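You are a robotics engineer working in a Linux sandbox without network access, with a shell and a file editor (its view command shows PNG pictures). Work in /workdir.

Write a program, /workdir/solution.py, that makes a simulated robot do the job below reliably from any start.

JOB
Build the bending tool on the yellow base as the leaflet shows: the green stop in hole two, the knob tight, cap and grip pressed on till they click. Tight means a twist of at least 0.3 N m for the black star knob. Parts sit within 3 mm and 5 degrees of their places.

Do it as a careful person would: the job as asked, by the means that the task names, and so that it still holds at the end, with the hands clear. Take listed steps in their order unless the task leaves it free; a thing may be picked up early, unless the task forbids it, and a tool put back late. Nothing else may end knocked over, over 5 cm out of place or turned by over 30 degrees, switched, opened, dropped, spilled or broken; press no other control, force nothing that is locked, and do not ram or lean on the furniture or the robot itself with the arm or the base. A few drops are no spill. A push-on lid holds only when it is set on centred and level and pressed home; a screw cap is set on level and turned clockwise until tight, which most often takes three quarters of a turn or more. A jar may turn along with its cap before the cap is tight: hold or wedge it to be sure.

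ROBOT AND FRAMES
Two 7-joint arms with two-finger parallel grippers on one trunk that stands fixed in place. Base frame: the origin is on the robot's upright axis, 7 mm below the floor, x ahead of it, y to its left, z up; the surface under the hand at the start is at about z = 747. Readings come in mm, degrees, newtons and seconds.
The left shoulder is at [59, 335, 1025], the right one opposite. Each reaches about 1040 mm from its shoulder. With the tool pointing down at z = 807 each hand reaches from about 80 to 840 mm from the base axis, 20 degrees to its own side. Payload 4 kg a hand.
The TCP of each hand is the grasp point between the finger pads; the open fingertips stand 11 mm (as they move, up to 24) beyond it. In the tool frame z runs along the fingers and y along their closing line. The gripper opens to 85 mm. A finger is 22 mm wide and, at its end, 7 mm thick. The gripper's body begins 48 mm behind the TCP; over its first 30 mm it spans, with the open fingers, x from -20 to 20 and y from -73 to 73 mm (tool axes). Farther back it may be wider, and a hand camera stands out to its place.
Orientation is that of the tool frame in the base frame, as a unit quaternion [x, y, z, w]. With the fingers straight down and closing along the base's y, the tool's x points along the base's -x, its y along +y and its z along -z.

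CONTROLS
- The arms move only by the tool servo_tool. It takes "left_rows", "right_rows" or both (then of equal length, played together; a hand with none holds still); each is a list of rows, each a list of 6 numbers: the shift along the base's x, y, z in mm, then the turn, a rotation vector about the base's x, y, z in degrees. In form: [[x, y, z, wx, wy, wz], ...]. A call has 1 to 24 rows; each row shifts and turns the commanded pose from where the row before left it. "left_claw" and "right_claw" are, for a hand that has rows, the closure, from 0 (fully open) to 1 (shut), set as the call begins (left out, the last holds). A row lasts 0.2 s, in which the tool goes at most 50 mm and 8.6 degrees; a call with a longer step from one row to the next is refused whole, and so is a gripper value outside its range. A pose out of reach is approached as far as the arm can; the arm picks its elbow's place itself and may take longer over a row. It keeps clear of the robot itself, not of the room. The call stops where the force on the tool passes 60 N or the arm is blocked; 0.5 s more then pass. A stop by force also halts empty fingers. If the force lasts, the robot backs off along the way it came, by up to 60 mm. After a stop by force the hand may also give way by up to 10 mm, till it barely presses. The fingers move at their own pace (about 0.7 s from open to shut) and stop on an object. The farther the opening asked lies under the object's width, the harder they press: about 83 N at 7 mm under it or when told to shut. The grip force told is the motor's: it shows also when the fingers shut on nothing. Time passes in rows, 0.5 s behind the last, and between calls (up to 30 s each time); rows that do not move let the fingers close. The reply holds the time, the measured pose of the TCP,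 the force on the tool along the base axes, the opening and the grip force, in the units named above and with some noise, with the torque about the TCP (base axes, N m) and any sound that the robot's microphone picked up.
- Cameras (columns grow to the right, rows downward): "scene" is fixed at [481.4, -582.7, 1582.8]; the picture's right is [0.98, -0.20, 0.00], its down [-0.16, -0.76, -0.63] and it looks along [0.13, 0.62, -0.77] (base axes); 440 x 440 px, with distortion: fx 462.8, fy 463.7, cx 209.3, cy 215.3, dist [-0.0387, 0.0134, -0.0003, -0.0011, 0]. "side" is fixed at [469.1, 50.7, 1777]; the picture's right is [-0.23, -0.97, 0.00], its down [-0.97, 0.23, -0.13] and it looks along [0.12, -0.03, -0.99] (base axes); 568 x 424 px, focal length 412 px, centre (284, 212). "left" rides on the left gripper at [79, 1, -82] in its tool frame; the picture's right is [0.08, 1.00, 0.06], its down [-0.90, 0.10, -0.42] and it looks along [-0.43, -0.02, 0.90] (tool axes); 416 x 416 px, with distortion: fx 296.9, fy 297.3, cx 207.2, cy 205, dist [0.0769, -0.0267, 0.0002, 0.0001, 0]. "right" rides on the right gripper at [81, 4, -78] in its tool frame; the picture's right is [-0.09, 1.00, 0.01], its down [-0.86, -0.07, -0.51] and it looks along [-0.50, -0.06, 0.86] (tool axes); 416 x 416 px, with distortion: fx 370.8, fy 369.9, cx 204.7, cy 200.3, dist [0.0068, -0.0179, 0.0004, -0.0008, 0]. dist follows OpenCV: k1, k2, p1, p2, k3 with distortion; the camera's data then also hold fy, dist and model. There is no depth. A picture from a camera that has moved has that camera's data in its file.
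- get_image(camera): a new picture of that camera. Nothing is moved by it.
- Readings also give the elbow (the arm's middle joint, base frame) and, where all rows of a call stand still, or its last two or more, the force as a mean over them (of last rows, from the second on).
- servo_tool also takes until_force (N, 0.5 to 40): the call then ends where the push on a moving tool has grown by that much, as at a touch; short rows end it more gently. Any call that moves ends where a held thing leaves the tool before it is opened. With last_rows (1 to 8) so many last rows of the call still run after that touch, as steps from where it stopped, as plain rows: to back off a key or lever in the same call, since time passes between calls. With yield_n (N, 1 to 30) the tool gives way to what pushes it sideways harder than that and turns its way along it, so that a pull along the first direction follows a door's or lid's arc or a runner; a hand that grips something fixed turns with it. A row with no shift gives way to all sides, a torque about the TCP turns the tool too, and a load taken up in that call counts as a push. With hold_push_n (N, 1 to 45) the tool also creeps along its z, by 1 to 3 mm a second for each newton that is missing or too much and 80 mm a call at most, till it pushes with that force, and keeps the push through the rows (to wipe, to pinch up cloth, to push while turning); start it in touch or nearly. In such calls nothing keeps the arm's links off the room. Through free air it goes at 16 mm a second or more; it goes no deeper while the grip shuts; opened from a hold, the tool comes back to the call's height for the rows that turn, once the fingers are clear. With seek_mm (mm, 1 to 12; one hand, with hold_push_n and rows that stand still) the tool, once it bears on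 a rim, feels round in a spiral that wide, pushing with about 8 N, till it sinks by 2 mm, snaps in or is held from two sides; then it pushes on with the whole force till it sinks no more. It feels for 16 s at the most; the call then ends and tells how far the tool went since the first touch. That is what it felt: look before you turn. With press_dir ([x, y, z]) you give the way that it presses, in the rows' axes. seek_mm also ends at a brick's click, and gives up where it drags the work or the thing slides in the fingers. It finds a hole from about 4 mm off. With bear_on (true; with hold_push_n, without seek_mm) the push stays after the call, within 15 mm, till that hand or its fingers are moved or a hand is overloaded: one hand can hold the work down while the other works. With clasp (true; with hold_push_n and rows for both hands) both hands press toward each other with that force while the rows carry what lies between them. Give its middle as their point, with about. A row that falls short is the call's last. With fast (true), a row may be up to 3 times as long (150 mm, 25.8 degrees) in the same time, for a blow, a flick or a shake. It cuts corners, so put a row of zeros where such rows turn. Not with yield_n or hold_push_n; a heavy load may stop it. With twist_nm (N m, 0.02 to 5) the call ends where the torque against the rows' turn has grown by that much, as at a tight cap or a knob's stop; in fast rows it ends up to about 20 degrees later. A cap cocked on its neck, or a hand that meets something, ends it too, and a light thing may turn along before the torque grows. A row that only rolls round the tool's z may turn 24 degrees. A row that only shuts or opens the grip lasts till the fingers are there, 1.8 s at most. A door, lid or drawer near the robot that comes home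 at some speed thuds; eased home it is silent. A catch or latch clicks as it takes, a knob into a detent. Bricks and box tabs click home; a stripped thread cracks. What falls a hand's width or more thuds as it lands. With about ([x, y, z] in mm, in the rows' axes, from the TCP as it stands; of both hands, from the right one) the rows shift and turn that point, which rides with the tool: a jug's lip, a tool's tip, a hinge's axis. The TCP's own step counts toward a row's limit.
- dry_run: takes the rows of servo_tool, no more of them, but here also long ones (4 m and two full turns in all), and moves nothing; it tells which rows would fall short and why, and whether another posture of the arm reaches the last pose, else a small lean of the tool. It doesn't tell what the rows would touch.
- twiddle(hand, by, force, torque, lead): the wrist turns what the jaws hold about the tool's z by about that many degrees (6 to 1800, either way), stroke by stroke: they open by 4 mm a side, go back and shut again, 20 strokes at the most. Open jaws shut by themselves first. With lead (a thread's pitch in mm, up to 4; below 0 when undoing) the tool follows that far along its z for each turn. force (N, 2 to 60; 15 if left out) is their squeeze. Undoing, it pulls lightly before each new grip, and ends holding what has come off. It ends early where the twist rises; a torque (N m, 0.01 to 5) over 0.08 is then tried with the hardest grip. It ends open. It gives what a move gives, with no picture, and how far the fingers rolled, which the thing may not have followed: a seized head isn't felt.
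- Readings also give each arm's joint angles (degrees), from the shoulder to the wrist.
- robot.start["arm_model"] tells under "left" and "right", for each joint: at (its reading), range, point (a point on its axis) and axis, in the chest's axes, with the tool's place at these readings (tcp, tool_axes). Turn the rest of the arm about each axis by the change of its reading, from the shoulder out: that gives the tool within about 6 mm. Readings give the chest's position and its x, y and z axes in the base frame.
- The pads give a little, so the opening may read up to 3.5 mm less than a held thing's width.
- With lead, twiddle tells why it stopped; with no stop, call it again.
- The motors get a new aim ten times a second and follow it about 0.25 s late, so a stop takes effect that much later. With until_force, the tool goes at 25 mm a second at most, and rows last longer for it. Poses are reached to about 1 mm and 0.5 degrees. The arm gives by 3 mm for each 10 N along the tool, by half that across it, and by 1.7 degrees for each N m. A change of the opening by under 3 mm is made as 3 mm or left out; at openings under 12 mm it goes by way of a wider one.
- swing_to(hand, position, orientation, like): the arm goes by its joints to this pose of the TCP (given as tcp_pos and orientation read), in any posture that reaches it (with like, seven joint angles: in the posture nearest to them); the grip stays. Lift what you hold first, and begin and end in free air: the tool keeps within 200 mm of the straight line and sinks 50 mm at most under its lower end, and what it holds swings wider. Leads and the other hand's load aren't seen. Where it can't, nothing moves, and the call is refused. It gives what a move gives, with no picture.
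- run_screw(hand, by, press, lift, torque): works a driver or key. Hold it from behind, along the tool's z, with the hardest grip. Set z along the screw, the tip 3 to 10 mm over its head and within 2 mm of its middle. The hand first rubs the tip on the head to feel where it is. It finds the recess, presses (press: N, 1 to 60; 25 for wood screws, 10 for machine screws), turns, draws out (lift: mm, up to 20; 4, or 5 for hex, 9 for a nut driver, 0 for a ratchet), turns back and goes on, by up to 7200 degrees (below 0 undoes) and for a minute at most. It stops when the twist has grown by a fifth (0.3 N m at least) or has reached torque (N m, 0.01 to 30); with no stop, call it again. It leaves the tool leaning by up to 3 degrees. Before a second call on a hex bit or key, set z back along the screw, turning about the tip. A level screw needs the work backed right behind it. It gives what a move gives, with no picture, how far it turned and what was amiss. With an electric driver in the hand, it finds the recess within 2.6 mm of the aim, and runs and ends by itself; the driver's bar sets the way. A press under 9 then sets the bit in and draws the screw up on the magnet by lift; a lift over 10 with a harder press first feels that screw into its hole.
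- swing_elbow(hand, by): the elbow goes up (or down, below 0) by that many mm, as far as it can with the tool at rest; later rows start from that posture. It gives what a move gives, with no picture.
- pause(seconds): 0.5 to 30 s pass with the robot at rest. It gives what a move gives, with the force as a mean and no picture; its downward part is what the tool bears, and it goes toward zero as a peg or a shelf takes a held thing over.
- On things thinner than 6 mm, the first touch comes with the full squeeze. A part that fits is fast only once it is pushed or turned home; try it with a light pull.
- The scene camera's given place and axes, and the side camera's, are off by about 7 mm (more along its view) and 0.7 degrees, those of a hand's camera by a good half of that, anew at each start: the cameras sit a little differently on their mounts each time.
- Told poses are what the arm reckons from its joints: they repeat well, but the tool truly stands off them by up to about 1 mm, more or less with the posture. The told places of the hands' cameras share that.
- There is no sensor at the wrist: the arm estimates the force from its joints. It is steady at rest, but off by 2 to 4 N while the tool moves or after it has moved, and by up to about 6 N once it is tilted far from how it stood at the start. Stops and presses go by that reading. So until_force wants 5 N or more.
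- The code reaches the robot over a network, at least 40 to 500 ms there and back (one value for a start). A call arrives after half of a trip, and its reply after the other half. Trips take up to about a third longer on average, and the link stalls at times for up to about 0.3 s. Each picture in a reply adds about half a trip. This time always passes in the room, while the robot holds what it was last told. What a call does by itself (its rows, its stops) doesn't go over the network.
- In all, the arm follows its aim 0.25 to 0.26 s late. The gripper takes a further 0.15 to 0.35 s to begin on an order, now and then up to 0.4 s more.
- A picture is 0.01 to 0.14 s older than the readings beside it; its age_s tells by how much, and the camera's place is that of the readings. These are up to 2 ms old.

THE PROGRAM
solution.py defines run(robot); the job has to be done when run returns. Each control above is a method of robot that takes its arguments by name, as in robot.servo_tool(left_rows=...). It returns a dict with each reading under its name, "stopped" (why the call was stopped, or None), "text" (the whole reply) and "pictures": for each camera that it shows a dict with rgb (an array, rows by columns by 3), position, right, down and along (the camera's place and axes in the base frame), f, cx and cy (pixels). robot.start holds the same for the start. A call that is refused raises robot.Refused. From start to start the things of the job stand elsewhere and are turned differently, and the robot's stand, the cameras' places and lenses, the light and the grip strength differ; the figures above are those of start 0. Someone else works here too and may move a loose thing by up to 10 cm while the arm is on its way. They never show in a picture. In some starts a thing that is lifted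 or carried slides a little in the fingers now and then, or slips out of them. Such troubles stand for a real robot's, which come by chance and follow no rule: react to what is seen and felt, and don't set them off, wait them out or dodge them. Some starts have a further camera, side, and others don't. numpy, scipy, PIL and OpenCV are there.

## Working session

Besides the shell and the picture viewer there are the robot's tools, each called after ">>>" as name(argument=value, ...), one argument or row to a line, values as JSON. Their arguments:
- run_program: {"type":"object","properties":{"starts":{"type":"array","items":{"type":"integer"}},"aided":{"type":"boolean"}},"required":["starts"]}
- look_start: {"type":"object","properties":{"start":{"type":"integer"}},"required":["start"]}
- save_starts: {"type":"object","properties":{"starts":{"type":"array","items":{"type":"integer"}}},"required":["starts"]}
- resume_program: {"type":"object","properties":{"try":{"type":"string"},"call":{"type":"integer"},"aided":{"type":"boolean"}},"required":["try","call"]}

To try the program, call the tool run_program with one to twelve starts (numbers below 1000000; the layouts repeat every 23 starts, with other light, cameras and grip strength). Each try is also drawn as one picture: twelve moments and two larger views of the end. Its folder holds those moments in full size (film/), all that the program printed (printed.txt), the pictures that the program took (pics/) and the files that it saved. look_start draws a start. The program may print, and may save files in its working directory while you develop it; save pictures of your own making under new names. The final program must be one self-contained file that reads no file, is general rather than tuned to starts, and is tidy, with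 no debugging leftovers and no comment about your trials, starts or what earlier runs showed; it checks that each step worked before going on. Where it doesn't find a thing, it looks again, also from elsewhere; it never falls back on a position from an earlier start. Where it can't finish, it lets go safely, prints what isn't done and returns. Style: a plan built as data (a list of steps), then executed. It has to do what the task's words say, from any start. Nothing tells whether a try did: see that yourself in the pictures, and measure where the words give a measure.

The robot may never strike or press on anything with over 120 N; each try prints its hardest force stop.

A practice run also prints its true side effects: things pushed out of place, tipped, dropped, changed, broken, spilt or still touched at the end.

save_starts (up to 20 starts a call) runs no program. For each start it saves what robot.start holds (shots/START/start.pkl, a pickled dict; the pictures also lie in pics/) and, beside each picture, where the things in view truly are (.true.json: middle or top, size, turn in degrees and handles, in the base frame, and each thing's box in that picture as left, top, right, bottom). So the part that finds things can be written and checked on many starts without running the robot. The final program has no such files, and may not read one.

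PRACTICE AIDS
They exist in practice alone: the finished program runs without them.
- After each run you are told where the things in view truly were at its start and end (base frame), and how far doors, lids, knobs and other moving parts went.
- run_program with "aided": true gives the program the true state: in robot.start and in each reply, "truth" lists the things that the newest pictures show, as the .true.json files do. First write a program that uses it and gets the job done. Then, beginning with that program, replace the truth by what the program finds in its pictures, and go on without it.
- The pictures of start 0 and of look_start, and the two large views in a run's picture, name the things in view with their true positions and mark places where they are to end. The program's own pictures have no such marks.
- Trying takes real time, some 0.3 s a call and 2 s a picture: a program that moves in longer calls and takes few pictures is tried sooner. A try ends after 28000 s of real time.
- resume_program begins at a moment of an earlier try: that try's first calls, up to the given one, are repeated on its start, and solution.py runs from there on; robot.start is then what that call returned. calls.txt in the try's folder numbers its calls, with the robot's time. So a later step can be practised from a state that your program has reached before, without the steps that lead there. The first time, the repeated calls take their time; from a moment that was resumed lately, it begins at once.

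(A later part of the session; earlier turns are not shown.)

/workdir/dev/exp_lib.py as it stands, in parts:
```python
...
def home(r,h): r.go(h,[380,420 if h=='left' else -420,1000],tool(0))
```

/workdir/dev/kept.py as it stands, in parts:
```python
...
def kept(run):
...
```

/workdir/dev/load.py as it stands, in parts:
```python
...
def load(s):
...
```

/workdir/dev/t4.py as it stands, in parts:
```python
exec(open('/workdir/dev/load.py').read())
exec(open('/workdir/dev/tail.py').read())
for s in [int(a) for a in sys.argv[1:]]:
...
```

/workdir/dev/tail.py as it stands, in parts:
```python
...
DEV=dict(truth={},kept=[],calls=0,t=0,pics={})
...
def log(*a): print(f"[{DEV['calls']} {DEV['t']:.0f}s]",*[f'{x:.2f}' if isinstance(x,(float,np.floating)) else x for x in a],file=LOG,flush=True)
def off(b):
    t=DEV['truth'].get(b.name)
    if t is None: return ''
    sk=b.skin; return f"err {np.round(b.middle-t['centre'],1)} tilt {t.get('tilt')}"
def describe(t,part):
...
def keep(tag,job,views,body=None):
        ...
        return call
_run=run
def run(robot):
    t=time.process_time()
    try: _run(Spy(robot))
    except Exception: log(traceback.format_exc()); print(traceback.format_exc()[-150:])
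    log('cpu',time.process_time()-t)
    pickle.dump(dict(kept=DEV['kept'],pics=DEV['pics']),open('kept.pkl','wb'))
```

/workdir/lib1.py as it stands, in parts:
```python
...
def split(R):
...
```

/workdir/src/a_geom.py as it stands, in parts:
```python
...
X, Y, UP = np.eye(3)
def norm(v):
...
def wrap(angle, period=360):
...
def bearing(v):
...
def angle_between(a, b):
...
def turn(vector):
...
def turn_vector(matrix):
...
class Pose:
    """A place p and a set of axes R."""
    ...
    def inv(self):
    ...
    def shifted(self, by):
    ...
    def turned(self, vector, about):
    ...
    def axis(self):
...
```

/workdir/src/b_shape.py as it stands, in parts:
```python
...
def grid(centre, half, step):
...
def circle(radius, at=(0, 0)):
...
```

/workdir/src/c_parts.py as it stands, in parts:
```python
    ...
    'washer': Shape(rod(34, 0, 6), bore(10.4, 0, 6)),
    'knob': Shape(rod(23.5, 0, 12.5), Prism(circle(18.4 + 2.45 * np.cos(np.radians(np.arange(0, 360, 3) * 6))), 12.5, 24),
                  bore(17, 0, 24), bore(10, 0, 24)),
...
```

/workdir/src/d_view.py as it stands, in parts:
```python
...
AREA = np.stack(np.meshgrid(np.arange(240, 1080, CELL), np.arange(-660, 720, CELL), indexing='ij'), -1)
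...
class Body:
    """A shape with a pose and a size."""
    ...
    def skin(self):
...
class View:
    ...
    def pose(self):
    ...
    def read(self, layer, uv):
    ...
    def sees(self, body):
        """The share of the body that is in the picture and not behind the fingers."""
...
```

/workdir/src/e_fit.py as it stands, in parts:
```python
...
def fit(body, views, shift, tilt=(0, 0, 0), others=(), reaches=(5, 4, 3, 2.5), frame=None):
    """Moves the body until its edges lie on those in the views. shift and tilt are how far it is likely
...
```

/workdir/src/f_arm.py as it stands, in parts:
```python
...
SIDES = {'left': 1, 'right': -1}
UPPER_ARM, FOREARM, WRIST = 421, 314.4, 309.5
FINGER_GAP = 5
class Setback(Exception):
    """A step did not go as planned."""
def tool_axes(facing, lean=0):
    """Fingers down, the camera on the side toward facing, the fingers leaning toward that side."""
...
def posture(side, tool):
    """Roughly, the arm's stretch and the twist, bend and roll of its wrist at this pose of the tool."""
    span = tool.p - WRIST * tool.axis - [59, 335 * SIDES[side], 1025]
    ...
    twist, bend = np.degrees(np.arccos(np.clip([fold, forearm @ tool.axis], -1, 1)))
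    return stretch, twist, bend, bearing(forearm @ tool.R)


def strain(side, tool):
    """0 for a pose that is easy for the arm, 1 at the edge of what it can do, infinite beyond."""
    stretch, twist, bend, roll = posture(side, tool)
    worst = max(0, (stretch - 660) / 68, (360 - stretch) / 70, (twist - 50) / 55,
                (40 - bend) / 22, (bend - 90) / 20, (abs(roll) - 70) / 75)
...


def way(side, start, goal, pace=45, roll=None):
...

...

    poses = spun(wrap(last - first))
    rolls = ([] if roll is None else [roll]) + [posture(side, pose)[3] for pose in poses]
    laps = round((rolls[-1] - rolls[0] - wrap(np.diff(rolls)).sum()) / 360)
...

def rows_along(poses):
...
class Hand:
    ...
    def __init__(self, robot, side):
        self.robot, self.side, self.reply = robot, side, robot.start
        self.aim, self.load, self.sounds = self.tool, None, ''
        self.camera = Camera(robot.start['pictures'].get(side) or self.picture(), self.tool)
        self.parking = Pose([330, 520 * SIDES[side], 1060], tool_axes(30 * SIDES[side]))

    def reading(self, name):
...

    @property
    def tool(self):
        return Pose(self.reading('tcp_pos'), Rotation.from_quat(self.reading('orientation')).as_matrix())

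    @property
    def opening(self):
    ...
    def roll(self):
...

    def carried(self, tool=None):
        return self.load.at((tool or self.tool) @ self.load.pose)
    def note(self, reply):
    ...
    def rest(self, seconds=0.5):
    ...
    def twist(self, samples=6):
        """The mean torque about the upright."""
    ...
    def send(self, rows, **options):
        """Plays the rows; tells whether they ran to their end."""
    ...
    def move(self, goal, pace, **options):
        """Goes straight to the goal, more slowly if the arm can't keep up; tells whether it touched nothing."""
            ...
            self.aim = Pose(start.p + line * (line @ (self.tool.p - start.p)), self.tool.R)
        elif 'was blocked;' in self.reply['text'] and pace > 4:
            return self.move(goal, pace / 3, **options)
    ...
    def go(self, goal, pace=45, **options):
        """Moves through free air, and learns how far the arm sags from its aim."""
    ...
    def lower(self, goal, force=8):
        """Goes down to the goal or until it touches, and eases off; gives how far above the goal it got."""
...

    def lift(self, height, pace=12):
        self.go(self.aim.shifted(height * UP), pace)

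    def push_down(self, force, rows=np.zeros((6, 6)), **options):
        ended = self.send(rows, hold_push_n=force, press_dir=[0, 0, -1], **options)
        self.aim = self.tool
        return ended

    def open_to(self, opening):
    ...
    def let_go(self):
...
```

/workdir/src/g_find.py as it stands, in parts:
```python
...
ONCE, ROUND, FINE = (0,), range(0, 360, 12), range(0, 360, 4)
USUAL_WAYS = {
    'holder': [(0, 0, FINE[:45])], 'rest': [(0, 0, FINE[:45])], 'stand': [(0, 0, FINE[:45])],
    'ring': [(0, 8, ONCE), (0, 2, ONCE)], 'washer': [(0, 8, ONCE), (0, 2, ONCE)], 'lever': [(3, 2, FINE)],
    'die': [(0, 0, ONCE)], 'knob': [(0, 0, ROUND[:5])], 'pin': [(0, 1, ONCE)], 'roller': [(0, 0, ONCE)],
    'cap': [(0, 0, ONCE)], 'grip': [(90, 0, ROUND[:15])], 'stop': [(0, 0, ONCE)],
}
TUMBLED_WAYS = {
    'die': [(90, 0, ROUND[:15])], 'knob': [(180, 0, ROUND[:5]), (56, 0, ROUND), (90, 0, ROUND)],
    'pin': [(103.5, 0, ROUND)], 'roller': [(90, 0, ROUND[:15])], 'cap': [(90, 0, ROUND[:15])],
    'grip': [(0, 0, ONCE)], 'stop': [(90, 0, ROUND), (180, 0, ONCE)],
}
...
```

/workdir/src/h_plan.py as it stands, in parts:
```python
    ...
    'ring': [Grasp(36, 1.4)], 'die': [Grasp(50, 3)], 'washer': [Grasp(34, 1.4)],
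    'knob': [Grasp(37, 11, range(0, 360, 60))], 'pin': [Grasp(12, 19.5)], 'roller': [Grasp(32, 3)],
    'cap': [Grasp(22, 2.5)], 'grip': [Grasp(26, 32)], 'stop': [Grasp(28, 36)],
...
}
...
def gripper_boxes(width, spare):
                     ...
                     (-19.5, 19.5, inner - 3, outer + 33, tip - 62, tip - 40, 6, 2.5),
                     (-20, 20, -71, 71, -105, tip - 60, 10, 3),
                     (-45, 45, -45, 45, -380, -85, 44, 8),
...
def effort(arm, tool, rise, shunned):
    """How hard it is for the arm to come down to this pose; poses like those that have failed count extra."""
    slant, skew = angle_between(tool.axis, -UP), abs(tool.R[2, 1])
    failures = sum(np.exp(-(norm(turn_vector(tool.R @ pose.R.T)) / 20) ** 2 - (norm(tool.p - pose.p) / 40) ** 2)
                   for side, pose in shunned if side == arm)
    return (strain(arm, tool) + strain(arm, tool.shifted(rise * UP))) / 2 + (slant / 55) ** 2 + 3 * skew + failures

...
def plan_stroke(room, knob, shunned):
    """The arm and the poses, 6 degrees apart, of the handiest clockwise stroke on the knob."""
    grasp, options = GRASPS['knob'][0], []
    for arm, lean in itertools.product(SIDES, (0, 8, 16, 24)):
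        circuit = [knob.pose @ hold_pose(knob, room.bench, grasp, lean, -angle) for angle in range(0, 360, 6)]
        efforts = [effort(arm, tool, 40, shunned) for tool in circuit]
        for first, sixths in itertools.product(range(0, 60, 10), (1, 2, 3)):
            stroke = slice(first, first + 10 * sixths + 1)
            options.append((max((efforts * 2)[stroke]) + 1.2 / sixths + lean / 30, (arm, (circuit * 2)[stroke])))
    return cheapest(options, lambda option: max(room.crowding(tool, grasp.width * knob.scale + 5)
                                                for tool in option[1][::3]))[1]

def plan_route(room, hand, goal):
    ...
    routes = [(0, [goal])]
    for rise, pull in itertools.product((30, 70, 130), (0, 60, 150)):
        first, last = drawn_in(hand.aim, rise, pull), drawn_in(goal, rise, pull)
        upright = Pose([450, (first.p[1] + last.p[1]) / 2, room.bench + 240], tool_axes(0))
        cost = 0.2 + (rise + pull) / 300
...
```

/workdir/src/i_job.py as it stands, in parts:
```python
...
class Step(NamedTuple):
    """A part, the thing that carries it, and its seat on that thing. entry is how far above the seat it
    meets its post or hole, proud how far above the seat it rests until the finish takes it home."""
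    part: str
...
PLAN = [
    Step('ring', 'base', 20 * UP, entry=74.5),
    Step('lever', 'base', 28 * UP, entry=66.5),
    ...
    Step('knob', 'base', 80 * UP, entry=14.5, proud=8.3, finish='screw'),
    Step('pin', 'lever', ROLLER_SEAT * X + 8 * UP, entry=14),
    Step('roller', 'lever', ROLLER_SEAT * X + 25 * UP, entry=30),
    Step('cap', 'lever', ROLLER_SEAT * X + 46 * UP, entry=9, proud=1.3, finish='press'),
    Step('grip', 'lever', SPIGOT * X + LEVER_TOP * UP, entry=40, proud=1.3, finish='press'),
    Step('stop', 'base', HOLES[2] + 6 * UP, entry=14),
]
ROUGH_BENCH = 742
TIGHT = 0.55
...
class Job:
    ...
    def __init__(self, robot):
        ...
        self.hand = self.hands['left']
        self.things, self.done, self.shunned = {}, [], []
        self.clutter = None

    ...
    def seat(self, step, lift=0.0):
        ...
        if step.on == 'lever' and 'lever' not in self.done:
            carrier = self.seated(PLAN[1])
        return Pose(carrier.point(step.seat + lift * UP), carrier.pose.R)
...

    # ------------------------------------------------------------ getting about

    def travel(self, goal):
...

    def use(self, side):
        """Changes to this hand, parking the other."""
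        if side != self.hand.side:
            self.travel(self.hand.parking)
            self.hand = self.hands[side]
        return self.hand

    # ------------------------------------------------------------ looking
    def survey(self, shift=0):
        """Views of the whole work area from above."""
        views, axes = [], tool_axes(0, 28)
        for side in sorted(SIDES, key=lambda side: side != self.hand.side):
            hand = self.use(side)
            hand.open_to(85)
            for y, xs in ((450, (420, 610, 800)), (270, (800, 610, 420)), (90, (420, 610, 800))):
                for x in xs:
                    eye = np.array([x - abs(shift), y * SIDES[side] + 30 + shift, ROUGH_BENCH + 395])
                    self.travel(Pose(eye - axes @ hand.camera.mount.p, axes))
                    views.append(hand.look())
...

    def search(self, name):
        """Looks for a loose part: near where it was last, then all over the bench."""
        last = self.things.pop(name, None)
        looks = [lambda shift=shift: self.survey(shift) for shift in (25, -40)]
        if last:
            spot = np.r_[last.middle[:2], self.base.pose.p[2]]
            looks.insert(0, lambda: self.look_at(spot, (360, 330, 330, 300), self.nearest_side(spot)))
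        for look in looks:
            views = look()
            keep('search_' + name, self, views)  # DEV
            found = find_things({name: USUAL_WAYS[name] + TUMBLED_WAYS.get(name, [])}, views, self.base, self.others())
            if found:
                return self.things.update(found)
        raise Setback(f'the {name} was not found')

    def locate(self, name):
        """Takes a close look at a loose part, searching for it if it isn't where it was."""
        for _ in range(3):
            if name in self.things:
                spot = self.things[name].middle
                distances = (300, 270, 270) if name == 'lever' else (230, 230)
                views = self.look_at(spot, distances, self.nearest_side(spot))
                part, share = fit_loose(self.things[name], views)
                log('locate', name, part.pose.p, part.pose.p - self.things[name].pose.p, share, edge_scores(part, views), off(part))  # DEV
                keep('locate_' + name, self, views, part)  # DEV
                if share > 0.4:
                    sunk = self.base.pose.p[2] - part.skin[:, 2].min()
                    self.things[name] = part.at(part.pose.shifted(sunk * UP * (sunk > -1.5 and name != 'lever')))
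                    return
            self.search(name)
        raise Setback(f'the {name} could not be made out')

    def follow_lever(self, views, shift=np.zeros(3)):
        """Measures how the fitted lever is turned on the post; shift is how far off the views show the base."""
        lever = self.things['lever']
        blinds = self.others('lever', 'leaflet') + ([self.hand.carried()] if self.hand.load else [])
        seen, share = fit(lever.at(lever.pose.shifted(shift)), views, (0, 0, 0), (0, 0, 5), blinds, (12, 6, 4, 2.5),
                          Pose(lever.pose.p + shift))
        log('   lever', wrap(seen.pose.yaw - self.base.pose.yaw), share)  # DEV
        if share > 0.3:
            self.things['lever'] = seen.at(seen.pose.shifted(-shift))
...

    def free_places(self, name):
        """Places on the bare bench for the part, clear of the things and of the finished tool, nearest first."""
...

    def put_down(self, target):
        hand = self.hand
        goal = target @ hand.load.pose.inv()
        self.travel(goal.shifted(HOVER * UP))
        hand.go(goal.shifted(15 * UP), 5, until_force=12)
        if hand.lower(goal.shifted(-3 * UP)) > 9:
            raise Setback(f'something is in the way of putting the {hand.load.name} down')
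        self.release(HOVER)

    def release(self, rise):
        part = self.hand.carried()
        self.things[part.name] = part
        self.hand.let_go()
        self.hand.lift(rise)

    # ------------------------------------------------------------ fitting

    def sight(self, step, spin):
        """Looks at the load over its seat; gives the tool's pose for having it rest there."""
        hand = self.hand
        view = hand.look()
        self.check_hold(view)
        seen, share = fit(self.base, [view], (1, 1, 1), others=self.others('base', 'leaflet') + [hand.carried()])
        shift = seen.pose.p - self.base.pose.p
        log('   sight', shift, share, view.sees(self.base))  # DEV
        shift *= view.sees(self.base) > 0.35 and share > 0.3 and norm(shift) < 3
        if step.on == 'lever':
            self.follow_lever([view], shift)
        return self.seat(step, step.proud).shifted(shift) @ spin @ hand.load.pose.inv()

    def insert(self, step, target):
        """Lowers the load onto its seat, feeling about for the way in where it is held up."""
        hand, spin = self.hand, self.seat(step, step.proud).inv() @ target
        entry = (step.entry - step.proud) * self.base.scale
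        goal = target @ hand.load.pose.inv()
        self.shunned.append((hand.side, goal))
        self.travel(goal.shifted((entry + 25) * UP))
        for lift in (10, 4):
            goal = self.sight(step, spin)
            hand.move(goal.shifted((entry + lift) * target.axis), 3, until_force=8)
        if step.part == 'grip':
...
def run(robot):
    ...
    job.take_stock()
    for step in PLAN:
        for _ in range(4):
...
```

View /workdir/start0/pics/000_scene.png

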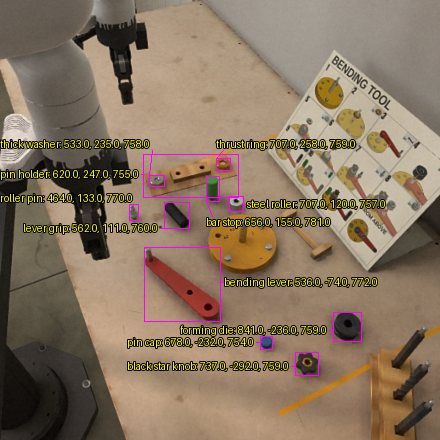

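```bash
cd /workdir && cp -r src src_v1 && python - <<'E'
import re
def sub(f,a,b,n=1):
    s=open(f).read(); assert s.count(a)>=1,(f,a); open(f,'w').write(s.replace(a,b) if n==0 else s.replace(a,b,n))
f='src/f_arm.py'
sub(f,'''    """Roughly, the arm's stretch and the twist, bend and roll of its wrist at this pose of the tool."""''','''    """Roughly, at this pose of the tool: the arm's stretch, its upper arm's slope, its wrist's twist, bend and roll."""''')
sub(f,'''    return stretch, twist, bend, bearing(forearm @ tool.R)''','''    slope = np.degrees(np.arcsin(ahead[2]) + np.arccos(along / UPPER_ARM))
    return stretch, slope, twist, bend, bearing(forearm @ tool.R)''')
sub(f,'''    stretch, twist, bend, roll = posture(side, tool)
    worst = max(0, (stretch - 660) / 68, (360 - stretch) / 70, (twist - 50) / 55,''','''    stretch, slope, twist, bend, roll = posture(side, tool)
    worst = max(0, (stretch - 660) / 68, (360 - stretch) / 70, (slope - 74) / 16, (twist - 50) / 55,''')
sub(f,'posture(side, pose)[3] for','posture(side, pose)[-1] for')
sub(f,'''        self.parking = Pose([330, 520 * SIDES[side], 1060], tool_axes(30 * SIDES[side]))
''','''        self.parking = Pose([430, 560 * SIDES[side], 1060], tool_axes(30 * SIDES[side]))
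        self.usual_joints = self.reading('joint angles')
''')
sub(f,'''    def carried(self''','''    @property
    def laden(self):
        return bool(self.load) and self.reading('grip_force') > 1.5 and self.opening > 5

    def carried(self''')
sub(f,'''        elif 'was blocked;' in self.reply['text'] and pace > 4:''','''        elif 'was blocked;' in self.reply['text'] and pace > 4 and norm(self.reading('ft_force')) < 15:''')
sub(f,'''    def lift(self, height, pace=12):
        self.go(self.aim.shifted(height * UP), pace)

    def push_down(self, force, rows=np.zeros((6, 6)), **options):
        ended = self.send(rows, hold_push_n=force, press_dir=[0, 0, -1], **options)
        self.aim = self.tool
        return ended
''','''    def push_down(self, force):
        self.send(np.zeros((6, 6)), hold_push_n=force, press_dir=[0, 0, -1])
        self.aim = self.tool

    def unwind(self):
        """From free air: parks the arm in its usual posture if it has wound itself up at the shoulder."""
        joints = self.reading('joint angles')
        if joints[1] < 0 or np.abs(joints[[0, 2]]).max() > 110:
            log('UNWIND', self.side, joints)  # DEV
            self.note(self.robot.swing_to(hand=self.side, position=self.parking.p.tolist(), like=self.usual_joints.tolist(),
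                                          orientation=Rotation.from_matrix(self.parking.R).as_quat().tolist()))
            self.aim = self.tool
''')
f='src/h_plan.py'
sub(f,'''                     (-20, 20, -71, 71, -105, tip - 60, 10, 3),''','''                     (-20, 20, 9, 71, -105, tip - 60, 10, 3),
                     (-20, 20, -40, 40, -105, -51, 2, 3),''')
sub(f,'''    slant, skew = angle_between(tool.axis, -UP), abs(tool.R[2, 1])
''','''    slant, skew = angle_between(tool.axis, -UP), abs(tool.R[2, 1])
    grazing = max(0, angle_between(tool.R @ [-80, 0, 95], -UP) - 50)
''')
sub(f,'''    return (strain(arm, tool) + strain(arm, tool.shifted(rise * UP))) / 2 + (slant / 55) ** 2 + 3 * skew + failures''','''    reaching = (strain(arm, tool) + strain(arm, tool.shifted(rise * UP))) / 2
    return reaching + (slant / 55) ** 2 + (grazing / 40) ** 2 + 3 * skew + failures''')
sub(f,'''    """The arm and the poses, 6 degrees apart, of the handiest clockwise stroke on the knob."""''','''    """The arm and the poses, a row apart, of the handiest clockwise stroke on the knob."""''')
sub(f,'''lean, -angle) for angle in range(0, 360, 6)]''','''lean, grasp.sides[0] - 7.5 * k) for k in range(48)]''')
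sub(f,'''        for first, sixths in itertools.product(range(0, 60, 10), (1, 2, 3)):
            stroke = slice(first, first + 10 * sixths + 1)''','''        for first, sixths in itertools.product(range(0, 48, 8), (1, 2, 3)):
            stroke = slice(first, first + 8 * sixths + 1)''')
sub(f,"for tool in option[1][::3]))[1]","for tool in option[1][::2]))[1]")
sub(f,"Grasp(37, 11, range(0, 360, 60))","Grasp(37.5, 11, range(30, 360, 60))")
sub(f,'''        first, last = drawn_in(hand.aim, rise, pull), drawn_in(goal, rise, pull)
''','''        level = min(hand.aim.p[2], goal.p[2]) + rise
        first, last = (drawn_in(pose, max(level - pose.p[2], rise - 70, 0), pull) for pose in (hand.aim, goal))
''')
sub(f,"itertools.product((30, 70, 130), (0, 60, 150))","itertools.product((30, 70, 130, 200), (0, 60, 150))")
sub('src/c_parts.py',"circle(18.4 + 2.45 *","circle(18.4 - 2.45 *")

f='src/i_job.py'
s=open(f).read()
head=s[:s.index("    def search(self, name):")]
head=head.replace('''meets its post or hole, proud how far above the seat it rests until the finish takes it home."""''','''meets its post or hole, proud how far above the seat the hand leaves it; from there it slides home or
    the finish takes it there."""''')
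head=head.replace("Step('ring', 'base', 20 * UP, entry=74.5),","Step('ring', 'base', 20 * UP, entry=74.5, proud=8),")
head=head.replace("""entry=14),
]
ROUGH_BENCH = 742
TIGHT = 0.55
""","""entry=14),
    Step('lever', 'base', 28 * UP, entry=66.5, finish='straighten'),
]
STEPS = {step.part: step for step in reversed(PLAN)}
ROUGH_BENCH = 742
TIGHT, PITCH = 0.5, 1.5
""")
head=head.replace("carrier = self.seated(PLAN[1])","carrier = self.seated(STEPS['lever'])")
head=head.replace('''        self.things, self.done, self.shunned = {}, [], []
''','''        self.things, self.lost, self.done, self.shunned = {}, {}, [], []
''')
head=head.replace('''    # ------------------------------------------------------------ getting about
''','''    def height_on_seat(self, step):
        """How far above its seat the part is thought to be; infinite if it is elsewhere."""
        part = self.things.get(step.part)
        offset = self.seat(step).inv()(part.pose.p) if part else np.full(3, np.inf)
        return offset[2] if norm(offset[:2]) < 5 else np.inf

    # ------------------------------------------------------------ getting about
''')
head=head.replace('''    def use(self, side):
        """Changes to this hand, parking the other."""
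        if side != self.hand.side:
            self.travel(self.hand.parking)
            self.hand = self.hands[side]
        return self.hand
''','''    def above(self, tool):
        """The lowest pose over this one in which the hand and its load are clear of everything."""
        room = self.room()
        poses = [tool.shifted(rise * UP) for rise in range(45, HOVER + 11, 15)]
        return next((pose for pose in poses if room.leeway(self.hand, pose) > 20), poses[-1])

    def park(self):
        self.travel(self.hand.parking)
        self.hand.unwind()

    def use(self, side):
        """Changes to this hand, parking the other."""
        if side != self.hand.side:
            self.park()
            self.hand = self.hands[side]
        return self.hand
''')
head=head.replace('''        views, axes = [], tool_axes(0, 28)
''','''        views, stations = [], [(550, 8), (620, 28), (800, 28)]
''')
head=head.replace('''            for y, xs in ((450, (420, 610, 800)), (270, (800, 610, 420)), (90, (420, 610, 800))):
                for x in xs:
                    eye = np.array([x - abs(shift), y * SIDES[side] + 30 + shift, ROUGH_BENCH + 395])
''','''            for y, order in ((450, 1), (270, -1), (90, 1)):
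                for x, lean in stations[::order]:
                    eye = np.array([x, y * SIDES[side] + 30 + shift, ROUGH_BENCH + 395])
                    axes = tool_axes(0, lean - abs(shift) / 6)
''')
body='''    def search(self, name):
        """Looks for a part that is lost: near where it was last, then all over the bench."""
        spot, step = self.lost.pop(name, None), STEPS[name]
        looks = [lambda shift=shift: self.survey(shift) for shift in (25, -40)]
        if spot is not None:
            if norm((spot - self.seated(step).middle)[:2]) < 20 and self.inspect(step) < np.inf:
                return
            spot = np.r_[spot[:2], self.base.pose.p[2]]
            looks.insert(0, lambda: self.look_at(spot, (360, 330, 330, 300)))
        for look in looks:
            views = look()
            keep('search_' + name, self, views)  # DEV
            found = find_things({name: USUAL_WAYS[name] + TUMBLED_WAYS.get(name, [])}, views, self.base, self.others())
            if found:
                log('found', name, found[name].pose.p, angle_between(found[name].pose.axis, UP), found[name].score, off(found[name]))  # DEV
                return self.things.update(found)
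        raise Setback(f'the {name} was not found')

    def lose(self, name):
        self.lost[name] = self.things.pop(name).middle

    def locate(self, name):
        """Takes a close look at a loose part, searching for it if it isn't where it was."""
        for _ in range(3):
            if name not in self.things:
                self.search(name)
            if self.height_on_seat(STEPS[name]) < np.inf:
                return
            views = self.look_at(self.things[name].middle, (300, 270, 270) if name == 'lever' else (230, 230))
            part, share = fit_loose(self.things[name], views)
            log('locate', name, part.pose.p, part.pose.p - self.things[name].pose.p, share, edge_scores(part, views), off(part))  # DEV
            keep('locate_' + name, self, views, part)  # DEV
            if share > 0.4:
                sunk = self.base.pose.p[2] - part.skin[:, 2].min()
                self.things[name] = part.at(part.pose.shifted(sunk * UP * (sunk > -1.5 and name != 'lever')))
                return
            self.lose(name)
        raise Setback(f'the {name} could not be made out')

    def follow_lever(self, views, shift=np.zeros(3)):
        """Measures how the fitted lever is turned on the post; shift is how far off the views show the base."""
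        lever = self.things['lever']
        blinds = self.others('lever', 'leaflet') + ([self.hand.carried()] if self.hand.load else [])
        seen, share = fit(lever.at(lever.pose.shifted(shift)), views, (0.2, 0.2, 0.2), (0, 0, 5), blinds, (12, 6, 4, 2.5),
                          Pose(lever.pose.p + shift))
        log('   lever', wrap(seen.pose.yaw - self.base.pose.yaw), seen.pose.p - lever.pose.p - shift, share, off(seen))  # DEV
        if share > 0.3:
            self.turn_lever(seen.pose.yaw - lever.pose.yaw)
        return share > 0.3

    def turn_lever(self, angle):
        """Notes that the fitted lever has turned, with all that is on it."""
        riders = [step.part for step in PLAN if step.on == 'lever' and self.height_on_seat(step) < np.inf]
        for name in ['lever', *riders]:
            self.things[name] = self.things[name].at(self.things[name].pose.turned(angle * UP, self.base.pose.p))

    def inspect(self, step):
        """Looks at the seat; gives how far above it the part is, infinite if it isn't there."""
        name, size = step.part, self.base.scale
        views = self.look_at(self.seated(step).middle, (300, 270) if name == 'lever' else (240, 240))
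        if step.on == 'lever':
            self.follow_lever(views)
        part, lifts = self.seated(step), np.arange(0, step.entry * size, 1.5)[:, None] * UP
        guesses = [part.at(part.pose @ Pose(R=turn(yaw * UP))) for yaw in {'lever': FINE, 'knob': ROUND[:5]}.get(name, ONCE)]
        scores = np.array([edge_scores(guess, views, lifts) - lifts[:, 2] / 1000 for guess in guesses])
        which, lift = np.unravel_index(scores.argmax(), scores.shape)
        seen, share = fit(guesses[which].at(guesses[which].pose.shifted(lifts[lift])), views, (1, 1, 3), (0, 0, 5),
                          self.others(name, 'leaflet'), (7, 5, 3, 2.5))
        log('inspect', name, seen.pose.p - part.pose.p, wrap(seen.pose.yaw - self.base.pose.yaw), scores.max(), share, off(seen))  # DEV
        keep('inspect_' + name, self, views, seen)  # DEV
        self.things[name] = seen
        height = self.height_on_seat(step) if share > 0.4 else np.inf
        if height == np.inf:
            self.lose(name)
        elif height < 2.5:
            droop = Pose(0.3 * UP, turn(wrap(seen.pose.yaw - part.pose.yaw) * UP) @ turn(LEVER_DROOP * Y * (name == 'lever')))
            self.things[name] = part.at(part.pose @ droop)
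        return height

    # ------------------------------------------------------------ handling

    def take_hold(self, name, transfer):
        """Comes down on the part, keeping it in sight, and shuts the fingers on it."""
        hand, part = self.use(transfer.side), self.things[name]
        self.shunned.append((hand.side, part.pose @ transfer.hold))
        self.travel((part.pose @ transfer.hold).shifted(HOVER * UP))
        hand.open_to(transfer.width + 2 * FINGER_GAP)
        yaw = 2 * (name in ('lever', 'knob') or abs(part.pose.axis[2]) < 0.9)
        for lift, reaches in ((45, (12, 7, 4, 2.5)), (15, (6, 4, 2.5))):
            hand.go((part.pose @ transfer.hold).shifted(lift * UP), 5, until_force=12)
            view = hand.look()
            seen, share = fit(part, [view], (3, 3, 0), (0, 0, yaw), self.others(name), reaches, Pose(part.middle))
            log('   track', lift, seen.pose.p - part.pose.p, wrap(seen.pose.yaw - part.pose.yaw), share, off(seen))  # DEV
            keep('track_' + name, self, [view], seen)  # DEV
            if share < 0.3:
                self.lose(name)
                raise Setback(f'the {name} is no longer where it was')
            self.things[name] = part = seen
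        short = hand.lower(part.pose @ transfer.hold)
        if short > 2.5:
            raise Setback(f'the fingers met something on their way to the {name}')
        hand.open_to(transfer.width - 3.5 if name == 'grip' else 0)
        view = hand.look()
        if abs(hand.opening - transfer.width + 1) > 4:
            raise Setback(f'the fingers did not close on the {name}')
        seen, share = fit(part, [view], (2, 2, 0), (0, 0, yaw), self.others(name), frame=Pose(part.middle))
        log('   shut', short, hand.opening, transfer.width, hand.reading('grip_force'), seen.pose.p - part.pose.p, share, off(seen))  # DEV
        keep('shut_' + name, self, [view], seen)  # DEV
        hand.load = self.things.pop(name).at(view.tool.inv() @ seen.pose)
        hand.bias, hand.sounds = self.slide(view)[0], ''
        self.shunned.pop()

    def pick(self, name, transfer):
        self.take_hold(name, transfer)
        hand = self.hand
        hand.go(self.above(hand.aim), 4.6, until_force=18)
        hand.aim = hand.tool
        self.check_hold(hand.look())

    def slide(self, view):
        """How far the load seems to have slid along the finger pads, and the share of its edges found there."""
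        held = self.hand.carried(view.tool)
        shifts = np.insert(grid(np.zeros(2), 9, 1.5), 1, 0, axis=1)
        best = shifts[np.argmax(edge_scores(held, [view], shifts @ view.tool.R.T) - norm(shifts) / 100)]
        seen, share = fit(held.at(held.pose.shifted(view.tool.R @ best)), [view], (2, 0.1, 2), frame=view.tool)
        return (seen.pose.p - held.pose.p) @ view.tool.R, share

    def check_hold(self, view):
        """Sees whether the load still sits in the fingers as it did, and notes it if it has slid."""
        hand = self.hand
        slide, share = self.slide(view)
        log('   hold', slide - hand.bias, hand.bias, share, hand.opening, off(hand.carried(view.tool), view.tool.R))  # DEV
        keep('hold_' + hand.load.name, self, [view], hand.carried(view.tool @ Pose(slide)))  # DEV
        if share < 0.3 or not hand.laden:
            raise Setback(f'the {hand.load.name} has slipped in the fingers')
        if norm((slide - hand.bias)[::2] @ np.array([[0.77, -0.3], [0.64, 0.36]])) > 0.7:
            log('   SLID')  # DEV
            hand.load = hand.load.at(hand.load.pose.shifted(slide - hand.bias))

'''
mid=s[s.index("    def free_places(self, name):"):s.index("    def put_down(self, target):")]
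tail='''    def put_down(self, target):
        hand = self.hand
        self.travel(self.above(target @ hand.load.pose.inv()))
        self.check_hold(hand.look())
        goal = target @ hand.load.pose.inv()
        hand.go(goal.shifted(15 * UP), 5, until_force=12)
        if hand.lower(goal.shifted(-3 * UP)) > 11:
            raise Setback(f'something is in the way of putting the {hand.load.name} down')
        self.release()

    def release(self):
        """Lets go of the load, if any, and draws the hand up."""
        hand = self.hand
        if hand.load:
            self.things[hand.load.name] = hand.carried()
        hand.let_go()
        hand.go(self.above(hand.aim), 5, until_force=20)

    # ------------------------------------------------------------ fitting

    def sight(self, step, spin):
        """Looks at the load over its seat; gives the tool's pose for having it rest there."""
        hand = self.hand
        view = hand.look()
        self.check_hold(view)
        seen, share = fit(self.base, [view], (1, 1, 1), others=self.others('base', 'leaflet') + [hand.carried()])
        shift = seen.pose.p - self.base.pose.p
        log('   sight', shift, share, view.sees(self.base))  # DEV
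        shift *= view.sees(self.base) > 0.35 and share > 0.3 and norm(shift) < 3
        if step.on == 'lever':
            self.follow_lever([view], shift)
        return self.seat(step, step.proud).shifted(shift) @ spin @ hand.load.pose.inv()

    def insert(self, step, target):
        """Lowers the load onto its seat."""
        hand, spin = self.hand, self.seat(step, step.proud).inv() @ target
        entry = (step.entry - step.proud) * self.base.scale
        goal = target @ hand.load.pose.inv()
        self.shunned.append((hand.side, goal))
        self.travel(goal.shifted((entry + 25) * UP))
        for lift in (10, 4):
            goal = self.sight(step, spin)
            hand.move(goal.shifted((entry + lift) * target.axis), 3, until_force=8)
        if step.part == 'grip':
            goal = self.feel_down(goal, target.axis, entry - 14, 7)
            hand.open_to(0)
        self.feel_down(goal, target.axis, 0, min(8, 0.6 * entry))
        self.shunned.pop()

    def feel_down(self, goal, axis, height, slack):
        """Gets down along the axis to this height over the goal, feeling about for the way in where the load
        is held up; gives the goal as it was felt to be."""
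        hand = self.hand
        for count, poke in enumerate(POKES):
            if count:
                hand.move(hand.aim.shifted(2 * UP), 10)
                hand.move(goal.shifted(poke + (hand.aim.p[2] - goal.p[2]) * axis), 10)
            short = hand.lower(goal.shifted(poke + (height - 3) * axis), force=min(8 + count, 14)) - 3
            log('   poke', count, short, hand.tool.p - goal.p, hand.reading('ft_force'))  # DEV
            if short < slack:
                return goal.shifted(poke)
        raise Setback(f'the {hand.load.name} would not go down onto its seat')

    def hold_in_place(self, name):
        part = self.things[name]
        transfer = plan_transfer(self.room(name), part, part.pose, 0, GRASPS[name], self.shunned)
        if not transfer.side:
            raise Setback(f'neither hand can take hold of the {name}')
        self.take_hold(name, transfer)

    def press(self, step):
        """Presses the part harder and harder until it clicks."""
        if not self.hand.load:
            self.hold_in_place(step.part)
            self.hand.open_to(0)
        hand = self.hand
        for force in (12, 22, 30, 36, 41, 45):
            if 'snap' not in hand.sounds:
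                hand.push_down(force)
                log('   press', force, hand.tool.p, hand.reading('ft_force'), hand.sounds.split())  # DEV
        for _ in range(4):
            if 'snap' not in hand.sounds:
                hand.send([[0, 0, -1, 0, 0, 0]])
                log('   press+', hand.tool.p, hand.reading('ft_force'), hand.sounds.split())  # DEV
        hand.push_down(1)
        self.release()
        if 'snap' not in hand.sounds:
            raise Setback(f'the {step.part} did not click')

    def screw(self, step):
        """Turns the knob down its thread, stroke by stroke, until it is tight."""
        if self.hand.load:
            self.release()
        travel = self.inspect(step)
        plan = travel < step.proud + 3 and plan_stroke(self.room('knob'), self.things['knob'], self.shunned)
        if not plan:
            raise Setback('the knob does not sit where a hand can turn it')
        hand, stroke = self.use(plan[0]), plan[1]
        log('   stroke', plan[0], len(stroke), stroke[0].yaw, angle_between(stroke[0].axis, -UP))  # DEV
        width, advance = GRASPS['knob'][0].width * self.base.scale, PITCH * np.arange(len(stroke)) / 48
        self.travel(stroke[0].shifted(40 * UP))
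        idle = hand.twist(12)
        for depth in np.arange(0, 9 * PITCH, advance[-1]):
            poses = [pose.shifted(-min(depth + more, travel + 0.5) * UP) for pose, more in zip(stroke, advance)]
            hand.open_to(width + 5 + 2 * FINGER_GAP)
            if depth:
                hand.send(rows_along([hand.tool] + poses[::-1]))
                hand.aim = hand.tool
            hand.go(poses[0].shifted(0.5 * UP), 4, until_force=10)
            log('   at', hand.tool.p - poses[0].p)  # DEV
            hand.open_to(0)
            log('   shut', hand.tool.p - poses[0].p, hand.opening, hand.reading('ft_force'))  # DEV
            if abs(hand.opening - width - 1) > 5:
                raise Setback('the fingers did not close on the knob')
            if self.tighten(poses, idle):
                hand.open_to(width + 5)
                return self.release()
        raise Setback('the knob did not get tight')

    def tighten(self, poses, idle):
        """Makes one stroke, row by row once the knob resists; tells whether it has come tight."""
        hand, at, twists = self.hand, 0, [0]
        rows = rows_along([hand.aim] + poses[1:])
        while at < len(rows):
            free = twists[-1] < 0.2
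            if hand.send(rows[at:], twist_nm=0.45) if free else not hand.send(rows[at:at + 1]):
                log('   free', hand.tool.p - poses[-1].p, hand.reading('ft_force'), hand.reading('torque'))  # DEV
                return False
            at = max(at + 1, np.argmin([norm(turn_vector(pose.R @ hand.tool.R.T)) for pose in poses]))
            twists.append(hand.twist() - idle)
            log('   twist', at, twists[-1], hand.tool.p - poses[at].p, hand.opening, hand.reading('ft_force'))  # DEV
            if min(twists[-2:]) > TIGHT:
                return True
        return False

    def straighten(self, step):
        """Swings the lever by its grip until it points as in the leaflet."""
        for attempt in range(4):
            askew = wrap(self.things['lever'].pose.yaw - self.base.pose.yaw) if self.inspect(step) < np.inf else np.inf
            if abs(askew) < 0.5 + 0.15 * attempt:
                return
            if askew == np.inf:
                break
            self.things.update({other.part: self.seated(other) for other in PLAN if other.on == 'lever'})
            self.hold_in_place('grip')
            hand, grip = self.hand, self.hand.carried()
            askew = wrap(bearing(grip.pose.p - self.base.pose.p) - self.base.pose.yaw)
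            log('   askew', askew)  # DEV
            for angle in np.linspace(askew, 0, int(abs(askew) / 8) + 2)[1:]:
                spot = grip.pose.turned((angle - askew) * UP, self.base.pose.p).p
                hand.go(hand.aim.shifted((spot - hand.carried(hand.aim).pose.p) * [1, 1, 0]), 4, until_force=15)
            self.turn_lever(-askew)
            self.release()
        raise Setback('the lever does not point as it should')

    def make_way(self):
        """Sets aside the loose parts that the lever would meet or shut in."""
        outline = cKDTree(self.seated(STEPS['lever']).skin[:, :2])
        for later in PLAN:
            if later.part in self.things and later.part not in ('lever', *self.done):
                if outline.query(self.things[later.part].skin[:, :2])[0].min() < 100:
                    self.locate(later.part)
                    self.set_aside(later, needed=outline.query(self.things[later.part].skin[:, :2])[0].min() < 8)

    def bring(self, step):
        """Takes the part from the bench to its seat."""
        if step.part == 'lever':
            self.make_way()
        self.locate(step.part)
        if self.height_on_seat(step) > step.proud + 2.5:
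            self.set_aside(step)
            transfer = self.plan_fitting(step, self.things[step.part])
            if not transfer.side:
                raise Setback(f'neither hand can take the {step.part} to its seat')
            log('fit', step.part, describe(transfer, self.things[step.part]))  # DEV
            self.pick(step.part, transfer)
            self.insert(step, transfer.target)

    def carry_out(self, step):
        mark(self, step)  # DEV
        for name in list(self.lost):
            self.search(name)
        if step.part not in self.done:
            self.bring(step)
        if step.finish:
            getattr(self, step.finish)(step)
        elif self.hand.load:
            self.release()
        if step.part not in self.done and self.inspect(step) > 2.5:
            raise Setback(f'the {step.part} does not sit on its seat')
        self.done.append(step.part)

    def lay_down_load(self):
        hand, room = self.hand, self.room()
        hold = hand.load.pose.inv()
        targets = [place.pose @ Pose(R=turn(spin * UP)) for place in itertools.islice(self.free_places(hand.load.name), 60)
                   for spin in (ONCE if hand.load.name == 'lever' else ANY_SIDE)]
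        _, target = cheapest([(effort(hand.side, target @ hold, HOVER, self.shunned), target) for target in targets],
                             lambda target: room.crowding((target @ hold).shifted(5 * UP), hand.opening))
        if not target:
            raise Setback(f'there is no place to lay the {hand.load.name} down')
        hand.go(self.above(hand.aim), 4.6, until_force=18)
        self.put_down(target)

    def recover(self):
        """After a setback: gets the hand empty and clear."""
        hand = self.hand
        hand.rest()
        hand.aim = hand.tool
        if hand.laden:
            self.attempt(self.lay_down_load)
        if hand.laden:
            self.attempt(hand.lower, hand.aim.shifted((self.base.pose.p[2] - hand.aim.p[2]) * UP))
        elif hand.load:
            self.lost[hand.load.name], hand.load = hand.carried().middle, None
        self.attempt(self.release)
        self.attempt(self.travel, hand.parking)
        self.attempt(hand.unwind)

    def attempt(self, action, *arguments):
        """Tells whether the action went through; prints why if it didn't."""
        try:
            action(*arguments)
        except (Setback, self.hand.robot.Refused) as setback:
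            print(setback)
            log('SETBACK', setback)  # DEV
            return False
        return True

    def insist(self, action, *arguments):
        for _ in range(5):
            if self.attempt(action, *arguments):
                return True
            self.recover()
        return False


def run(robot):
    job = Job(robot)
    if job.attempt(job.take_stock):
        for step in PLAN:
            if not job.insist(job.carry_out, step):
                break
    job.attempt(job.park)
    undone = [f'{step.finish or "fit"} the {step.part}' for step in PLAN[len(job.done):]]
    print('Not done: ' + ', '.join(undone) if undone else 'The bending tool is built.')
'''
open(f,'w').write(head+body+mid+tail)

f='dev/tail.py'
sub(f,'''def off(b):
    t=DEV['truth'].get(b.name)
    if t is None: return ''
    sk=b.skin; return f"err {np.round(b.middle-t['centre'],1)} tilt {t.get('tilt')}"''','''def off(b,R=np.eye(3)):
    t=DEV['truth'].get(b.name)
    if t is None: return ''
    return f"err {np.round((b.middle-t['centre'])@R,1)} tilt {t.get('tilt')}"
def mark(job,step):
    log('== step',len(job.done),step.part); keep('mark',job,[]); DEV['kept'][-1].update(clutter=np.packbits(job.clutter),lost=dict(job.lost),usual={s:h.usual_joints for s,h in job.hands.items()})''')
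sub(f,'''_run=run
''','''_run=run
def restore(robot,run,call):
    k=[k for k in pickle.load(open(f'/workdir/runs/{run}/kept.pkl','rb'))['kept'] if k['tag']=='mark' and k['call']==call][0]
    job=Job(robot); job.things={n:Body(n,Pose(p,R),s) for n,p,R,s in k['things']}; job.done=k['done']; job.lost=k['lost']; job.hand=job.hands[k['side']]
    job.clutter=np.unpackbits(k['clutter'])[:AREA[...,0].size].reshape(AREA.shape[:2])>0; DEV['calls']+=call
    for s,c in k['cams'].items(): h=job.hands[s]; h.camera.told=Pose(c[0],c[1]); h.camera.mount=Pose(c[2],c[3]); h.camera.casts=[c[4]]*50; h.usual_joints=k['usual'][s]
    return job
''')
E
sed -i "s/self.aim, self.load, self.sounds = self.tool, None, ''/self.aim, self.load, self.bias, self.sounds = self.tool, None, 0, ''/" src/f_arm.py
./build.sh dev/tail.py && rm dev/things*.pkl && sed -i "s/for step in PLAN:/for step in PLAN[:10]:/" dev/t4.py && export OMP_NUM_THREADS=1 && (timeout 560 python dev/t4.py 1 2 4 5 6 7 > /tmp/a.txt 2>&1 & timeout 560 python dev/t4.py 8 9 10 11 12 13 14 > /tmp/b.txt 2>&1; wait; cut -c1-250 /tmp/a.txt /tmp/b.txt)
```

```text
1 grip right cost 2.54 pick yaw 104 slant 30 [638.  26.  41.  78.  40.] place [ 686. -116.  787.] yaw 102 slant 60 [687.  15.  42.  85. 117.] 0.5s
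1 ring l 0.7/12 | lever r 0.4/10 | die l 0.1/0 | washer l 0.1/0 | knob l 0.1/0 | (stroke l 25 0) | pin l 0.3/12 | roller r 0.3/12 | cap r 0.3/12 | grip r 2.5/60 | stop l 0.2/0 51s
[0 0s] aside grip inf left cost 2.44 pick yaw -98 slant 0 [646.  29.  17.  62. -51.] place [451. -68. 752.] yaw -0 slant 0 [541.  41.  21.  47.  65.]
2 grip left cost 2.39 pick yaw 180 slant 30 [445.  44.  79.  43. -48.] place [611. -91. 788.] yaw -114 slant 60 [ 690.   15.   45.   80. -114.] 0.2s
2 ring l 0.5/0 | lever r 0.2/0 | die l 0.1/0 | washer l 0.1/0 | knob l 0.2/12 | (stroke l 25 0) | pin l 0.2/0 | roller r 0.2/12 | cap r 0.2/0 | grip l 2.4/60 | stop l 0.2/0 54s
[0 0s] aside grip inf left cost 2.42 pick yaw -71 slant 0 [560.  39.  20.  49. -29.] place [574. -46. 752.] yaw -60 slant 0 [611.  33.  18.  56. -13.]
[0 0s] aside lever inf left cost 3.01 pick yaw 10 slant 25 [685.  22.  36.  52.  50.] place [387. 128. 741.] yaw 28 slant 24 [539.  39.  49.  57. 118.]
4 grip right cost 2.35 pick yaw 120 slant 42 [643.  22.  53.  83.  43.] place [655.   9. 788.] yaw 97 slant 48 [634.  28.  39.  60. 108.] 0.5s
4 ring l 0.6/0 | lever r 0.8/20 | die l 0.1/0 | washer l 0.1/0 | knob l 0.0/0 | (stroke l 25 0) | pin l 0.1/0 | roller l 0.2/0 | cap r 0.5/12 | grip r 2.3/48 | stop l 0.7/12 60s
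[0 0s] aside die inf right cost 0.30 pick yaw -43 slant 0 [633.  30.  18.  60. -75.] place [ 575. -216.  739.] yaw -15 slant 0 [531.  41.  22.  45. -45.]
[0 0s] aside lever inf right cost 3.25 pick yaw 9 slant 25 [687.  22.  24.  47. -18.] place [392. -23. 741.] yaw 178 slant 24 [697.  19.   1.  90. 128.]
5 grip left cost 2.22 pick yaw 63 slant 30 [588.  32.  21.  45.  82.] place [ 668. -147.  792.] yaw 21 slant 60 [680.  17.  80.  75. 113.] 0.7s
5 ring l 0.9/12 | lever l 0.8/10 | die r 0.2/12 | washer r 0.2/12 | knob r 0.4/12 | (stroke l 25 0) | pin r 0.2/12 | roller l 0.3/12 | cap r 0.3/12 | grip l 2.2/60 | stop l 0.2/0 39s
[0 0s] aside knob inf right cost 0.24 pick yaw -42 slant 0 [651.  29.  17.  64. -70.] place [ 669. -196.  740.] yaw 30 slant 0 [628.  32.  17.  60.   7.]
[0 0s] aside lever inf right cost 2.25 pick yaw 4 slant 25 [642.  29.  36.  40. -39.] place [ 447. -139.  741.] yaw 58 slant 24 [491.  43.  17.  29.  75.]
6 grip left cost 2.33 pick yaw 47 slant 30 [529.  37.  19.  47.  62.] place [ 642. -123.  788.] yaw 20 slant 60 [641.  22.  83.  74. 122.] 0.5s
6 ring l 0.5/0 | lever r 0.5/10 | die l 0.2/0 | washer l 0.1/0 | knob r 0.2/12 | (stroke l 25 0) | pin l 0.2/0 | roller r 0.2/0 | cap l 0.4/12 | grip l 2.3/60 | stop l 0.3/12 33s
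[0 0s] aside cap inf right cost 0.21 pick yaw 70 slant 0 [579.  37.  19.  52.  45.] place [ 557. -217.  744.] yaw -30 slant 0 [515.  44.  22.  44. -61.]
[0 0s] aside lever inf right cost 2.16 pick yaw -3 slant 25 [633.  31.  34.  39. -35.] place [537. 315. 745.] yaw -32 slant 24 [ 596.   34.   48.   59. -124.]
7 grip right cost 3.12 pick yaw 50 slant 42 [646.  22.  24.  21.  56.] place [ 655. -254.  797.] yaw -123 slant 48 [480.  44.  62.  35. -55.] 0.3s
7 ring l 0.8/24 | lever r 0.2/10 | die r 0.2/0 | washer l 0.3/12 | knob r 0.2/12 | (stroke r 25 0) | pin r 0.1/0 | roller r 0.1/0 | cap r 0.2/0 | grip r 3.1/48 | stop l 0.2/12 23s
[0 0s] aside grip inf right cost 3.06 pick yaw 46 slant 0 [617.  33.  18.  58.  28.] place [ 601. -353.  755.] yaw 120 slant 0 [528.  42.  21.  45. 102.]
[0 0s] aside pin 2.84 left cost 0.85 pick yaw -17 slant 24 [682.  23.  16.  45.  -1.] place [533. 102. 743.] yaw -90 slant 24 [487.  45.  16.  32. -90.]
8 grip right cost 2.79 pick yaw 120 slant 42 [462.  38.  78.  59.  30.] place [ 659. -284.  791.] yaw 100 slant 48 [669.  23.  28.  85. 121.] 0.3s
8 ring l 0.7/24 | lever r 1.4/20 | die l 0.5/24 | washer r 0.2/12 | knob r 0.2/0 | (stroke r 25 0) | pin r 0.2/0 | roller r 0.3/12 | cap r 0.2/0 | grip r 2.8/48 | stop r 0.2/0 36s
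9 grip left cost 2.32 pick yaw 48 slant 30 [601.  31.  18.  56.  70.] place [628.  13. 796.] yaw -115 slant 60 [ 692.   15.   41.   88. -117.] 0.7s
9 ring l 0.7/0 | lever r 0.6/20 | die l 0.1/0 | washer l 0.1/0 | knob l 0.1/0 | (stroke l 25 0) | pin l 0.1/0 | roller l 0.2/0 | cap l 0.1/0 | grip l 2.3/60 | stop l 0.2/0 33s
10 grip right cost 2.35 pick yaw -68 slant 30 [645.  26.  11.  74. -56.] place [700. -94. 793.] yaw 99 slant 60 [686.  16.  44.  81. 115.] 0.2s
10 ring l 0.7/12 | lever l 1.4/20 | die l 0.3/0 | washer l 0.2/12 | knob l 0.2/12 | (stroke l 25 0) | pin l 0.4/12 | roller l 0.4/12 | cap r 0.7/24 | grip r 2.4/60 | stop l 0.2/0 18s
[0 0s] aside roller inf right cost 0.21 pick yaw -11 slant 0 [635.  29.  18.  59. -35.] place [ 687. -311.  731.] yaw 45 slant 0 [630.  30.  18.  59.  32.]
[0 0s] aside grip inf right cost 2.56 pick yaw -81 slant 0 [685.  22.  16.  69. -97.] place [ 596. -270.  744.] yaw -0 slant 0 [507.  43.  23.  41. -27.]
[0 0s] aside lever inf right cost 1.95 pick yaw -3 slant 14 [681.  24.  25.  59. -37.] place [374. 149. 732.] yaw 29 slant 13 [456.  47.  32.  23. -36.]
11 grip left cost 2.26 pick yaw 180 slant 42 [665.  18.  68.  57. -78.] place [ 650. -195.  783.] yaw -82 slant 48 [627.  29.  45.  35. -91.] 0.2s
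11 ring l 0.8/12 | lever r 0.1/0 | die r 0.2/0 | washer l 0.2/0 | knob r 0.1/0 | (stroke r 25 0) | pin r 0.2/12 | roller r 0.1/0 | cap r 0.1/0 | grip l 2.3/48 | stop l 0.2/0 44s
[0 0s] aside knob inf right cost 0.11 pick yaw -21 slant 0 [568.  39.  20.  51. -47.] place [ 535. -301.  739.] yaw 90 slant 0 [480.  47.  24.  40.  65.]
12 grip left cost 2.85 pick yaw 143 slant 42 [655.  20.  25.  23. 122.] place [ 618. -240.  787.] yaw -86 slant 48 [636.  28.  43.  36. -89.] 0.2s
12 ring l 0.7/12 | lever r 1.1/10 | die r 0.2/0 | washer r 0.2/12 | knob r 0.1/0 | (stroke r 25 0) | pin r 0.6/24 | roller r 0.2/0 | cap r 0.3/0 | grip l 2.9/48 | stop l 0.2/12 16s
[0 0s] aside grip inf right cost 2.47 pick yaw 103 slant 0 [589.  37.  19.  54.  80.] place [ 647. -267.  762.] yaw -0 slant 0 [560.  40.  20.  50. -22.]
13 grip left cost 2.39 pick yaw -0 slant 54 [669.  15.  83.  59. 111.] place [ 605. -194.  799.] yaw -175 slant 36 [654.  30.  56.  59. -91.] 0.2s
13 ring l 0.7/12 | lever r 1.7/30 | die r 0.2/0 | washer l 0.2/12 | knob l 0.5/24 | (stroke r 25 0) | pin l 0.5/12 | roller r 0.2/0 | cap r 0.6/12 | grip l 2.4/36 | stop l 0.2/0 36s
[0 0s] aside grip inf right cost 2.65 pick yaw 104 slant 12 [632.  29.  31.  63.  67.] place [ 558. -247.  746.] yaw -0 slant 12 [538.  40.  15.  56. -22.]
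14 grip left cost 2.22 pick yaw 180 slant 30 [651.  24.  53.  55. -87.] place [ 621. -222.  786.] yaw 14 slant 60 [688.  15.  81.  74. 111.] 0.2s
14 ring l 0.9/24 | lever r 1.1/30 | die r 0.1/0 | washer l 0.2/12 | knob l 0.1/12 | (stroke r 25 0) | pin l 0.4/12 | roller r 0.2/0 | cap r 0.2/12 | grip l 2.2/60 | stop l 0.2/0 39s
```

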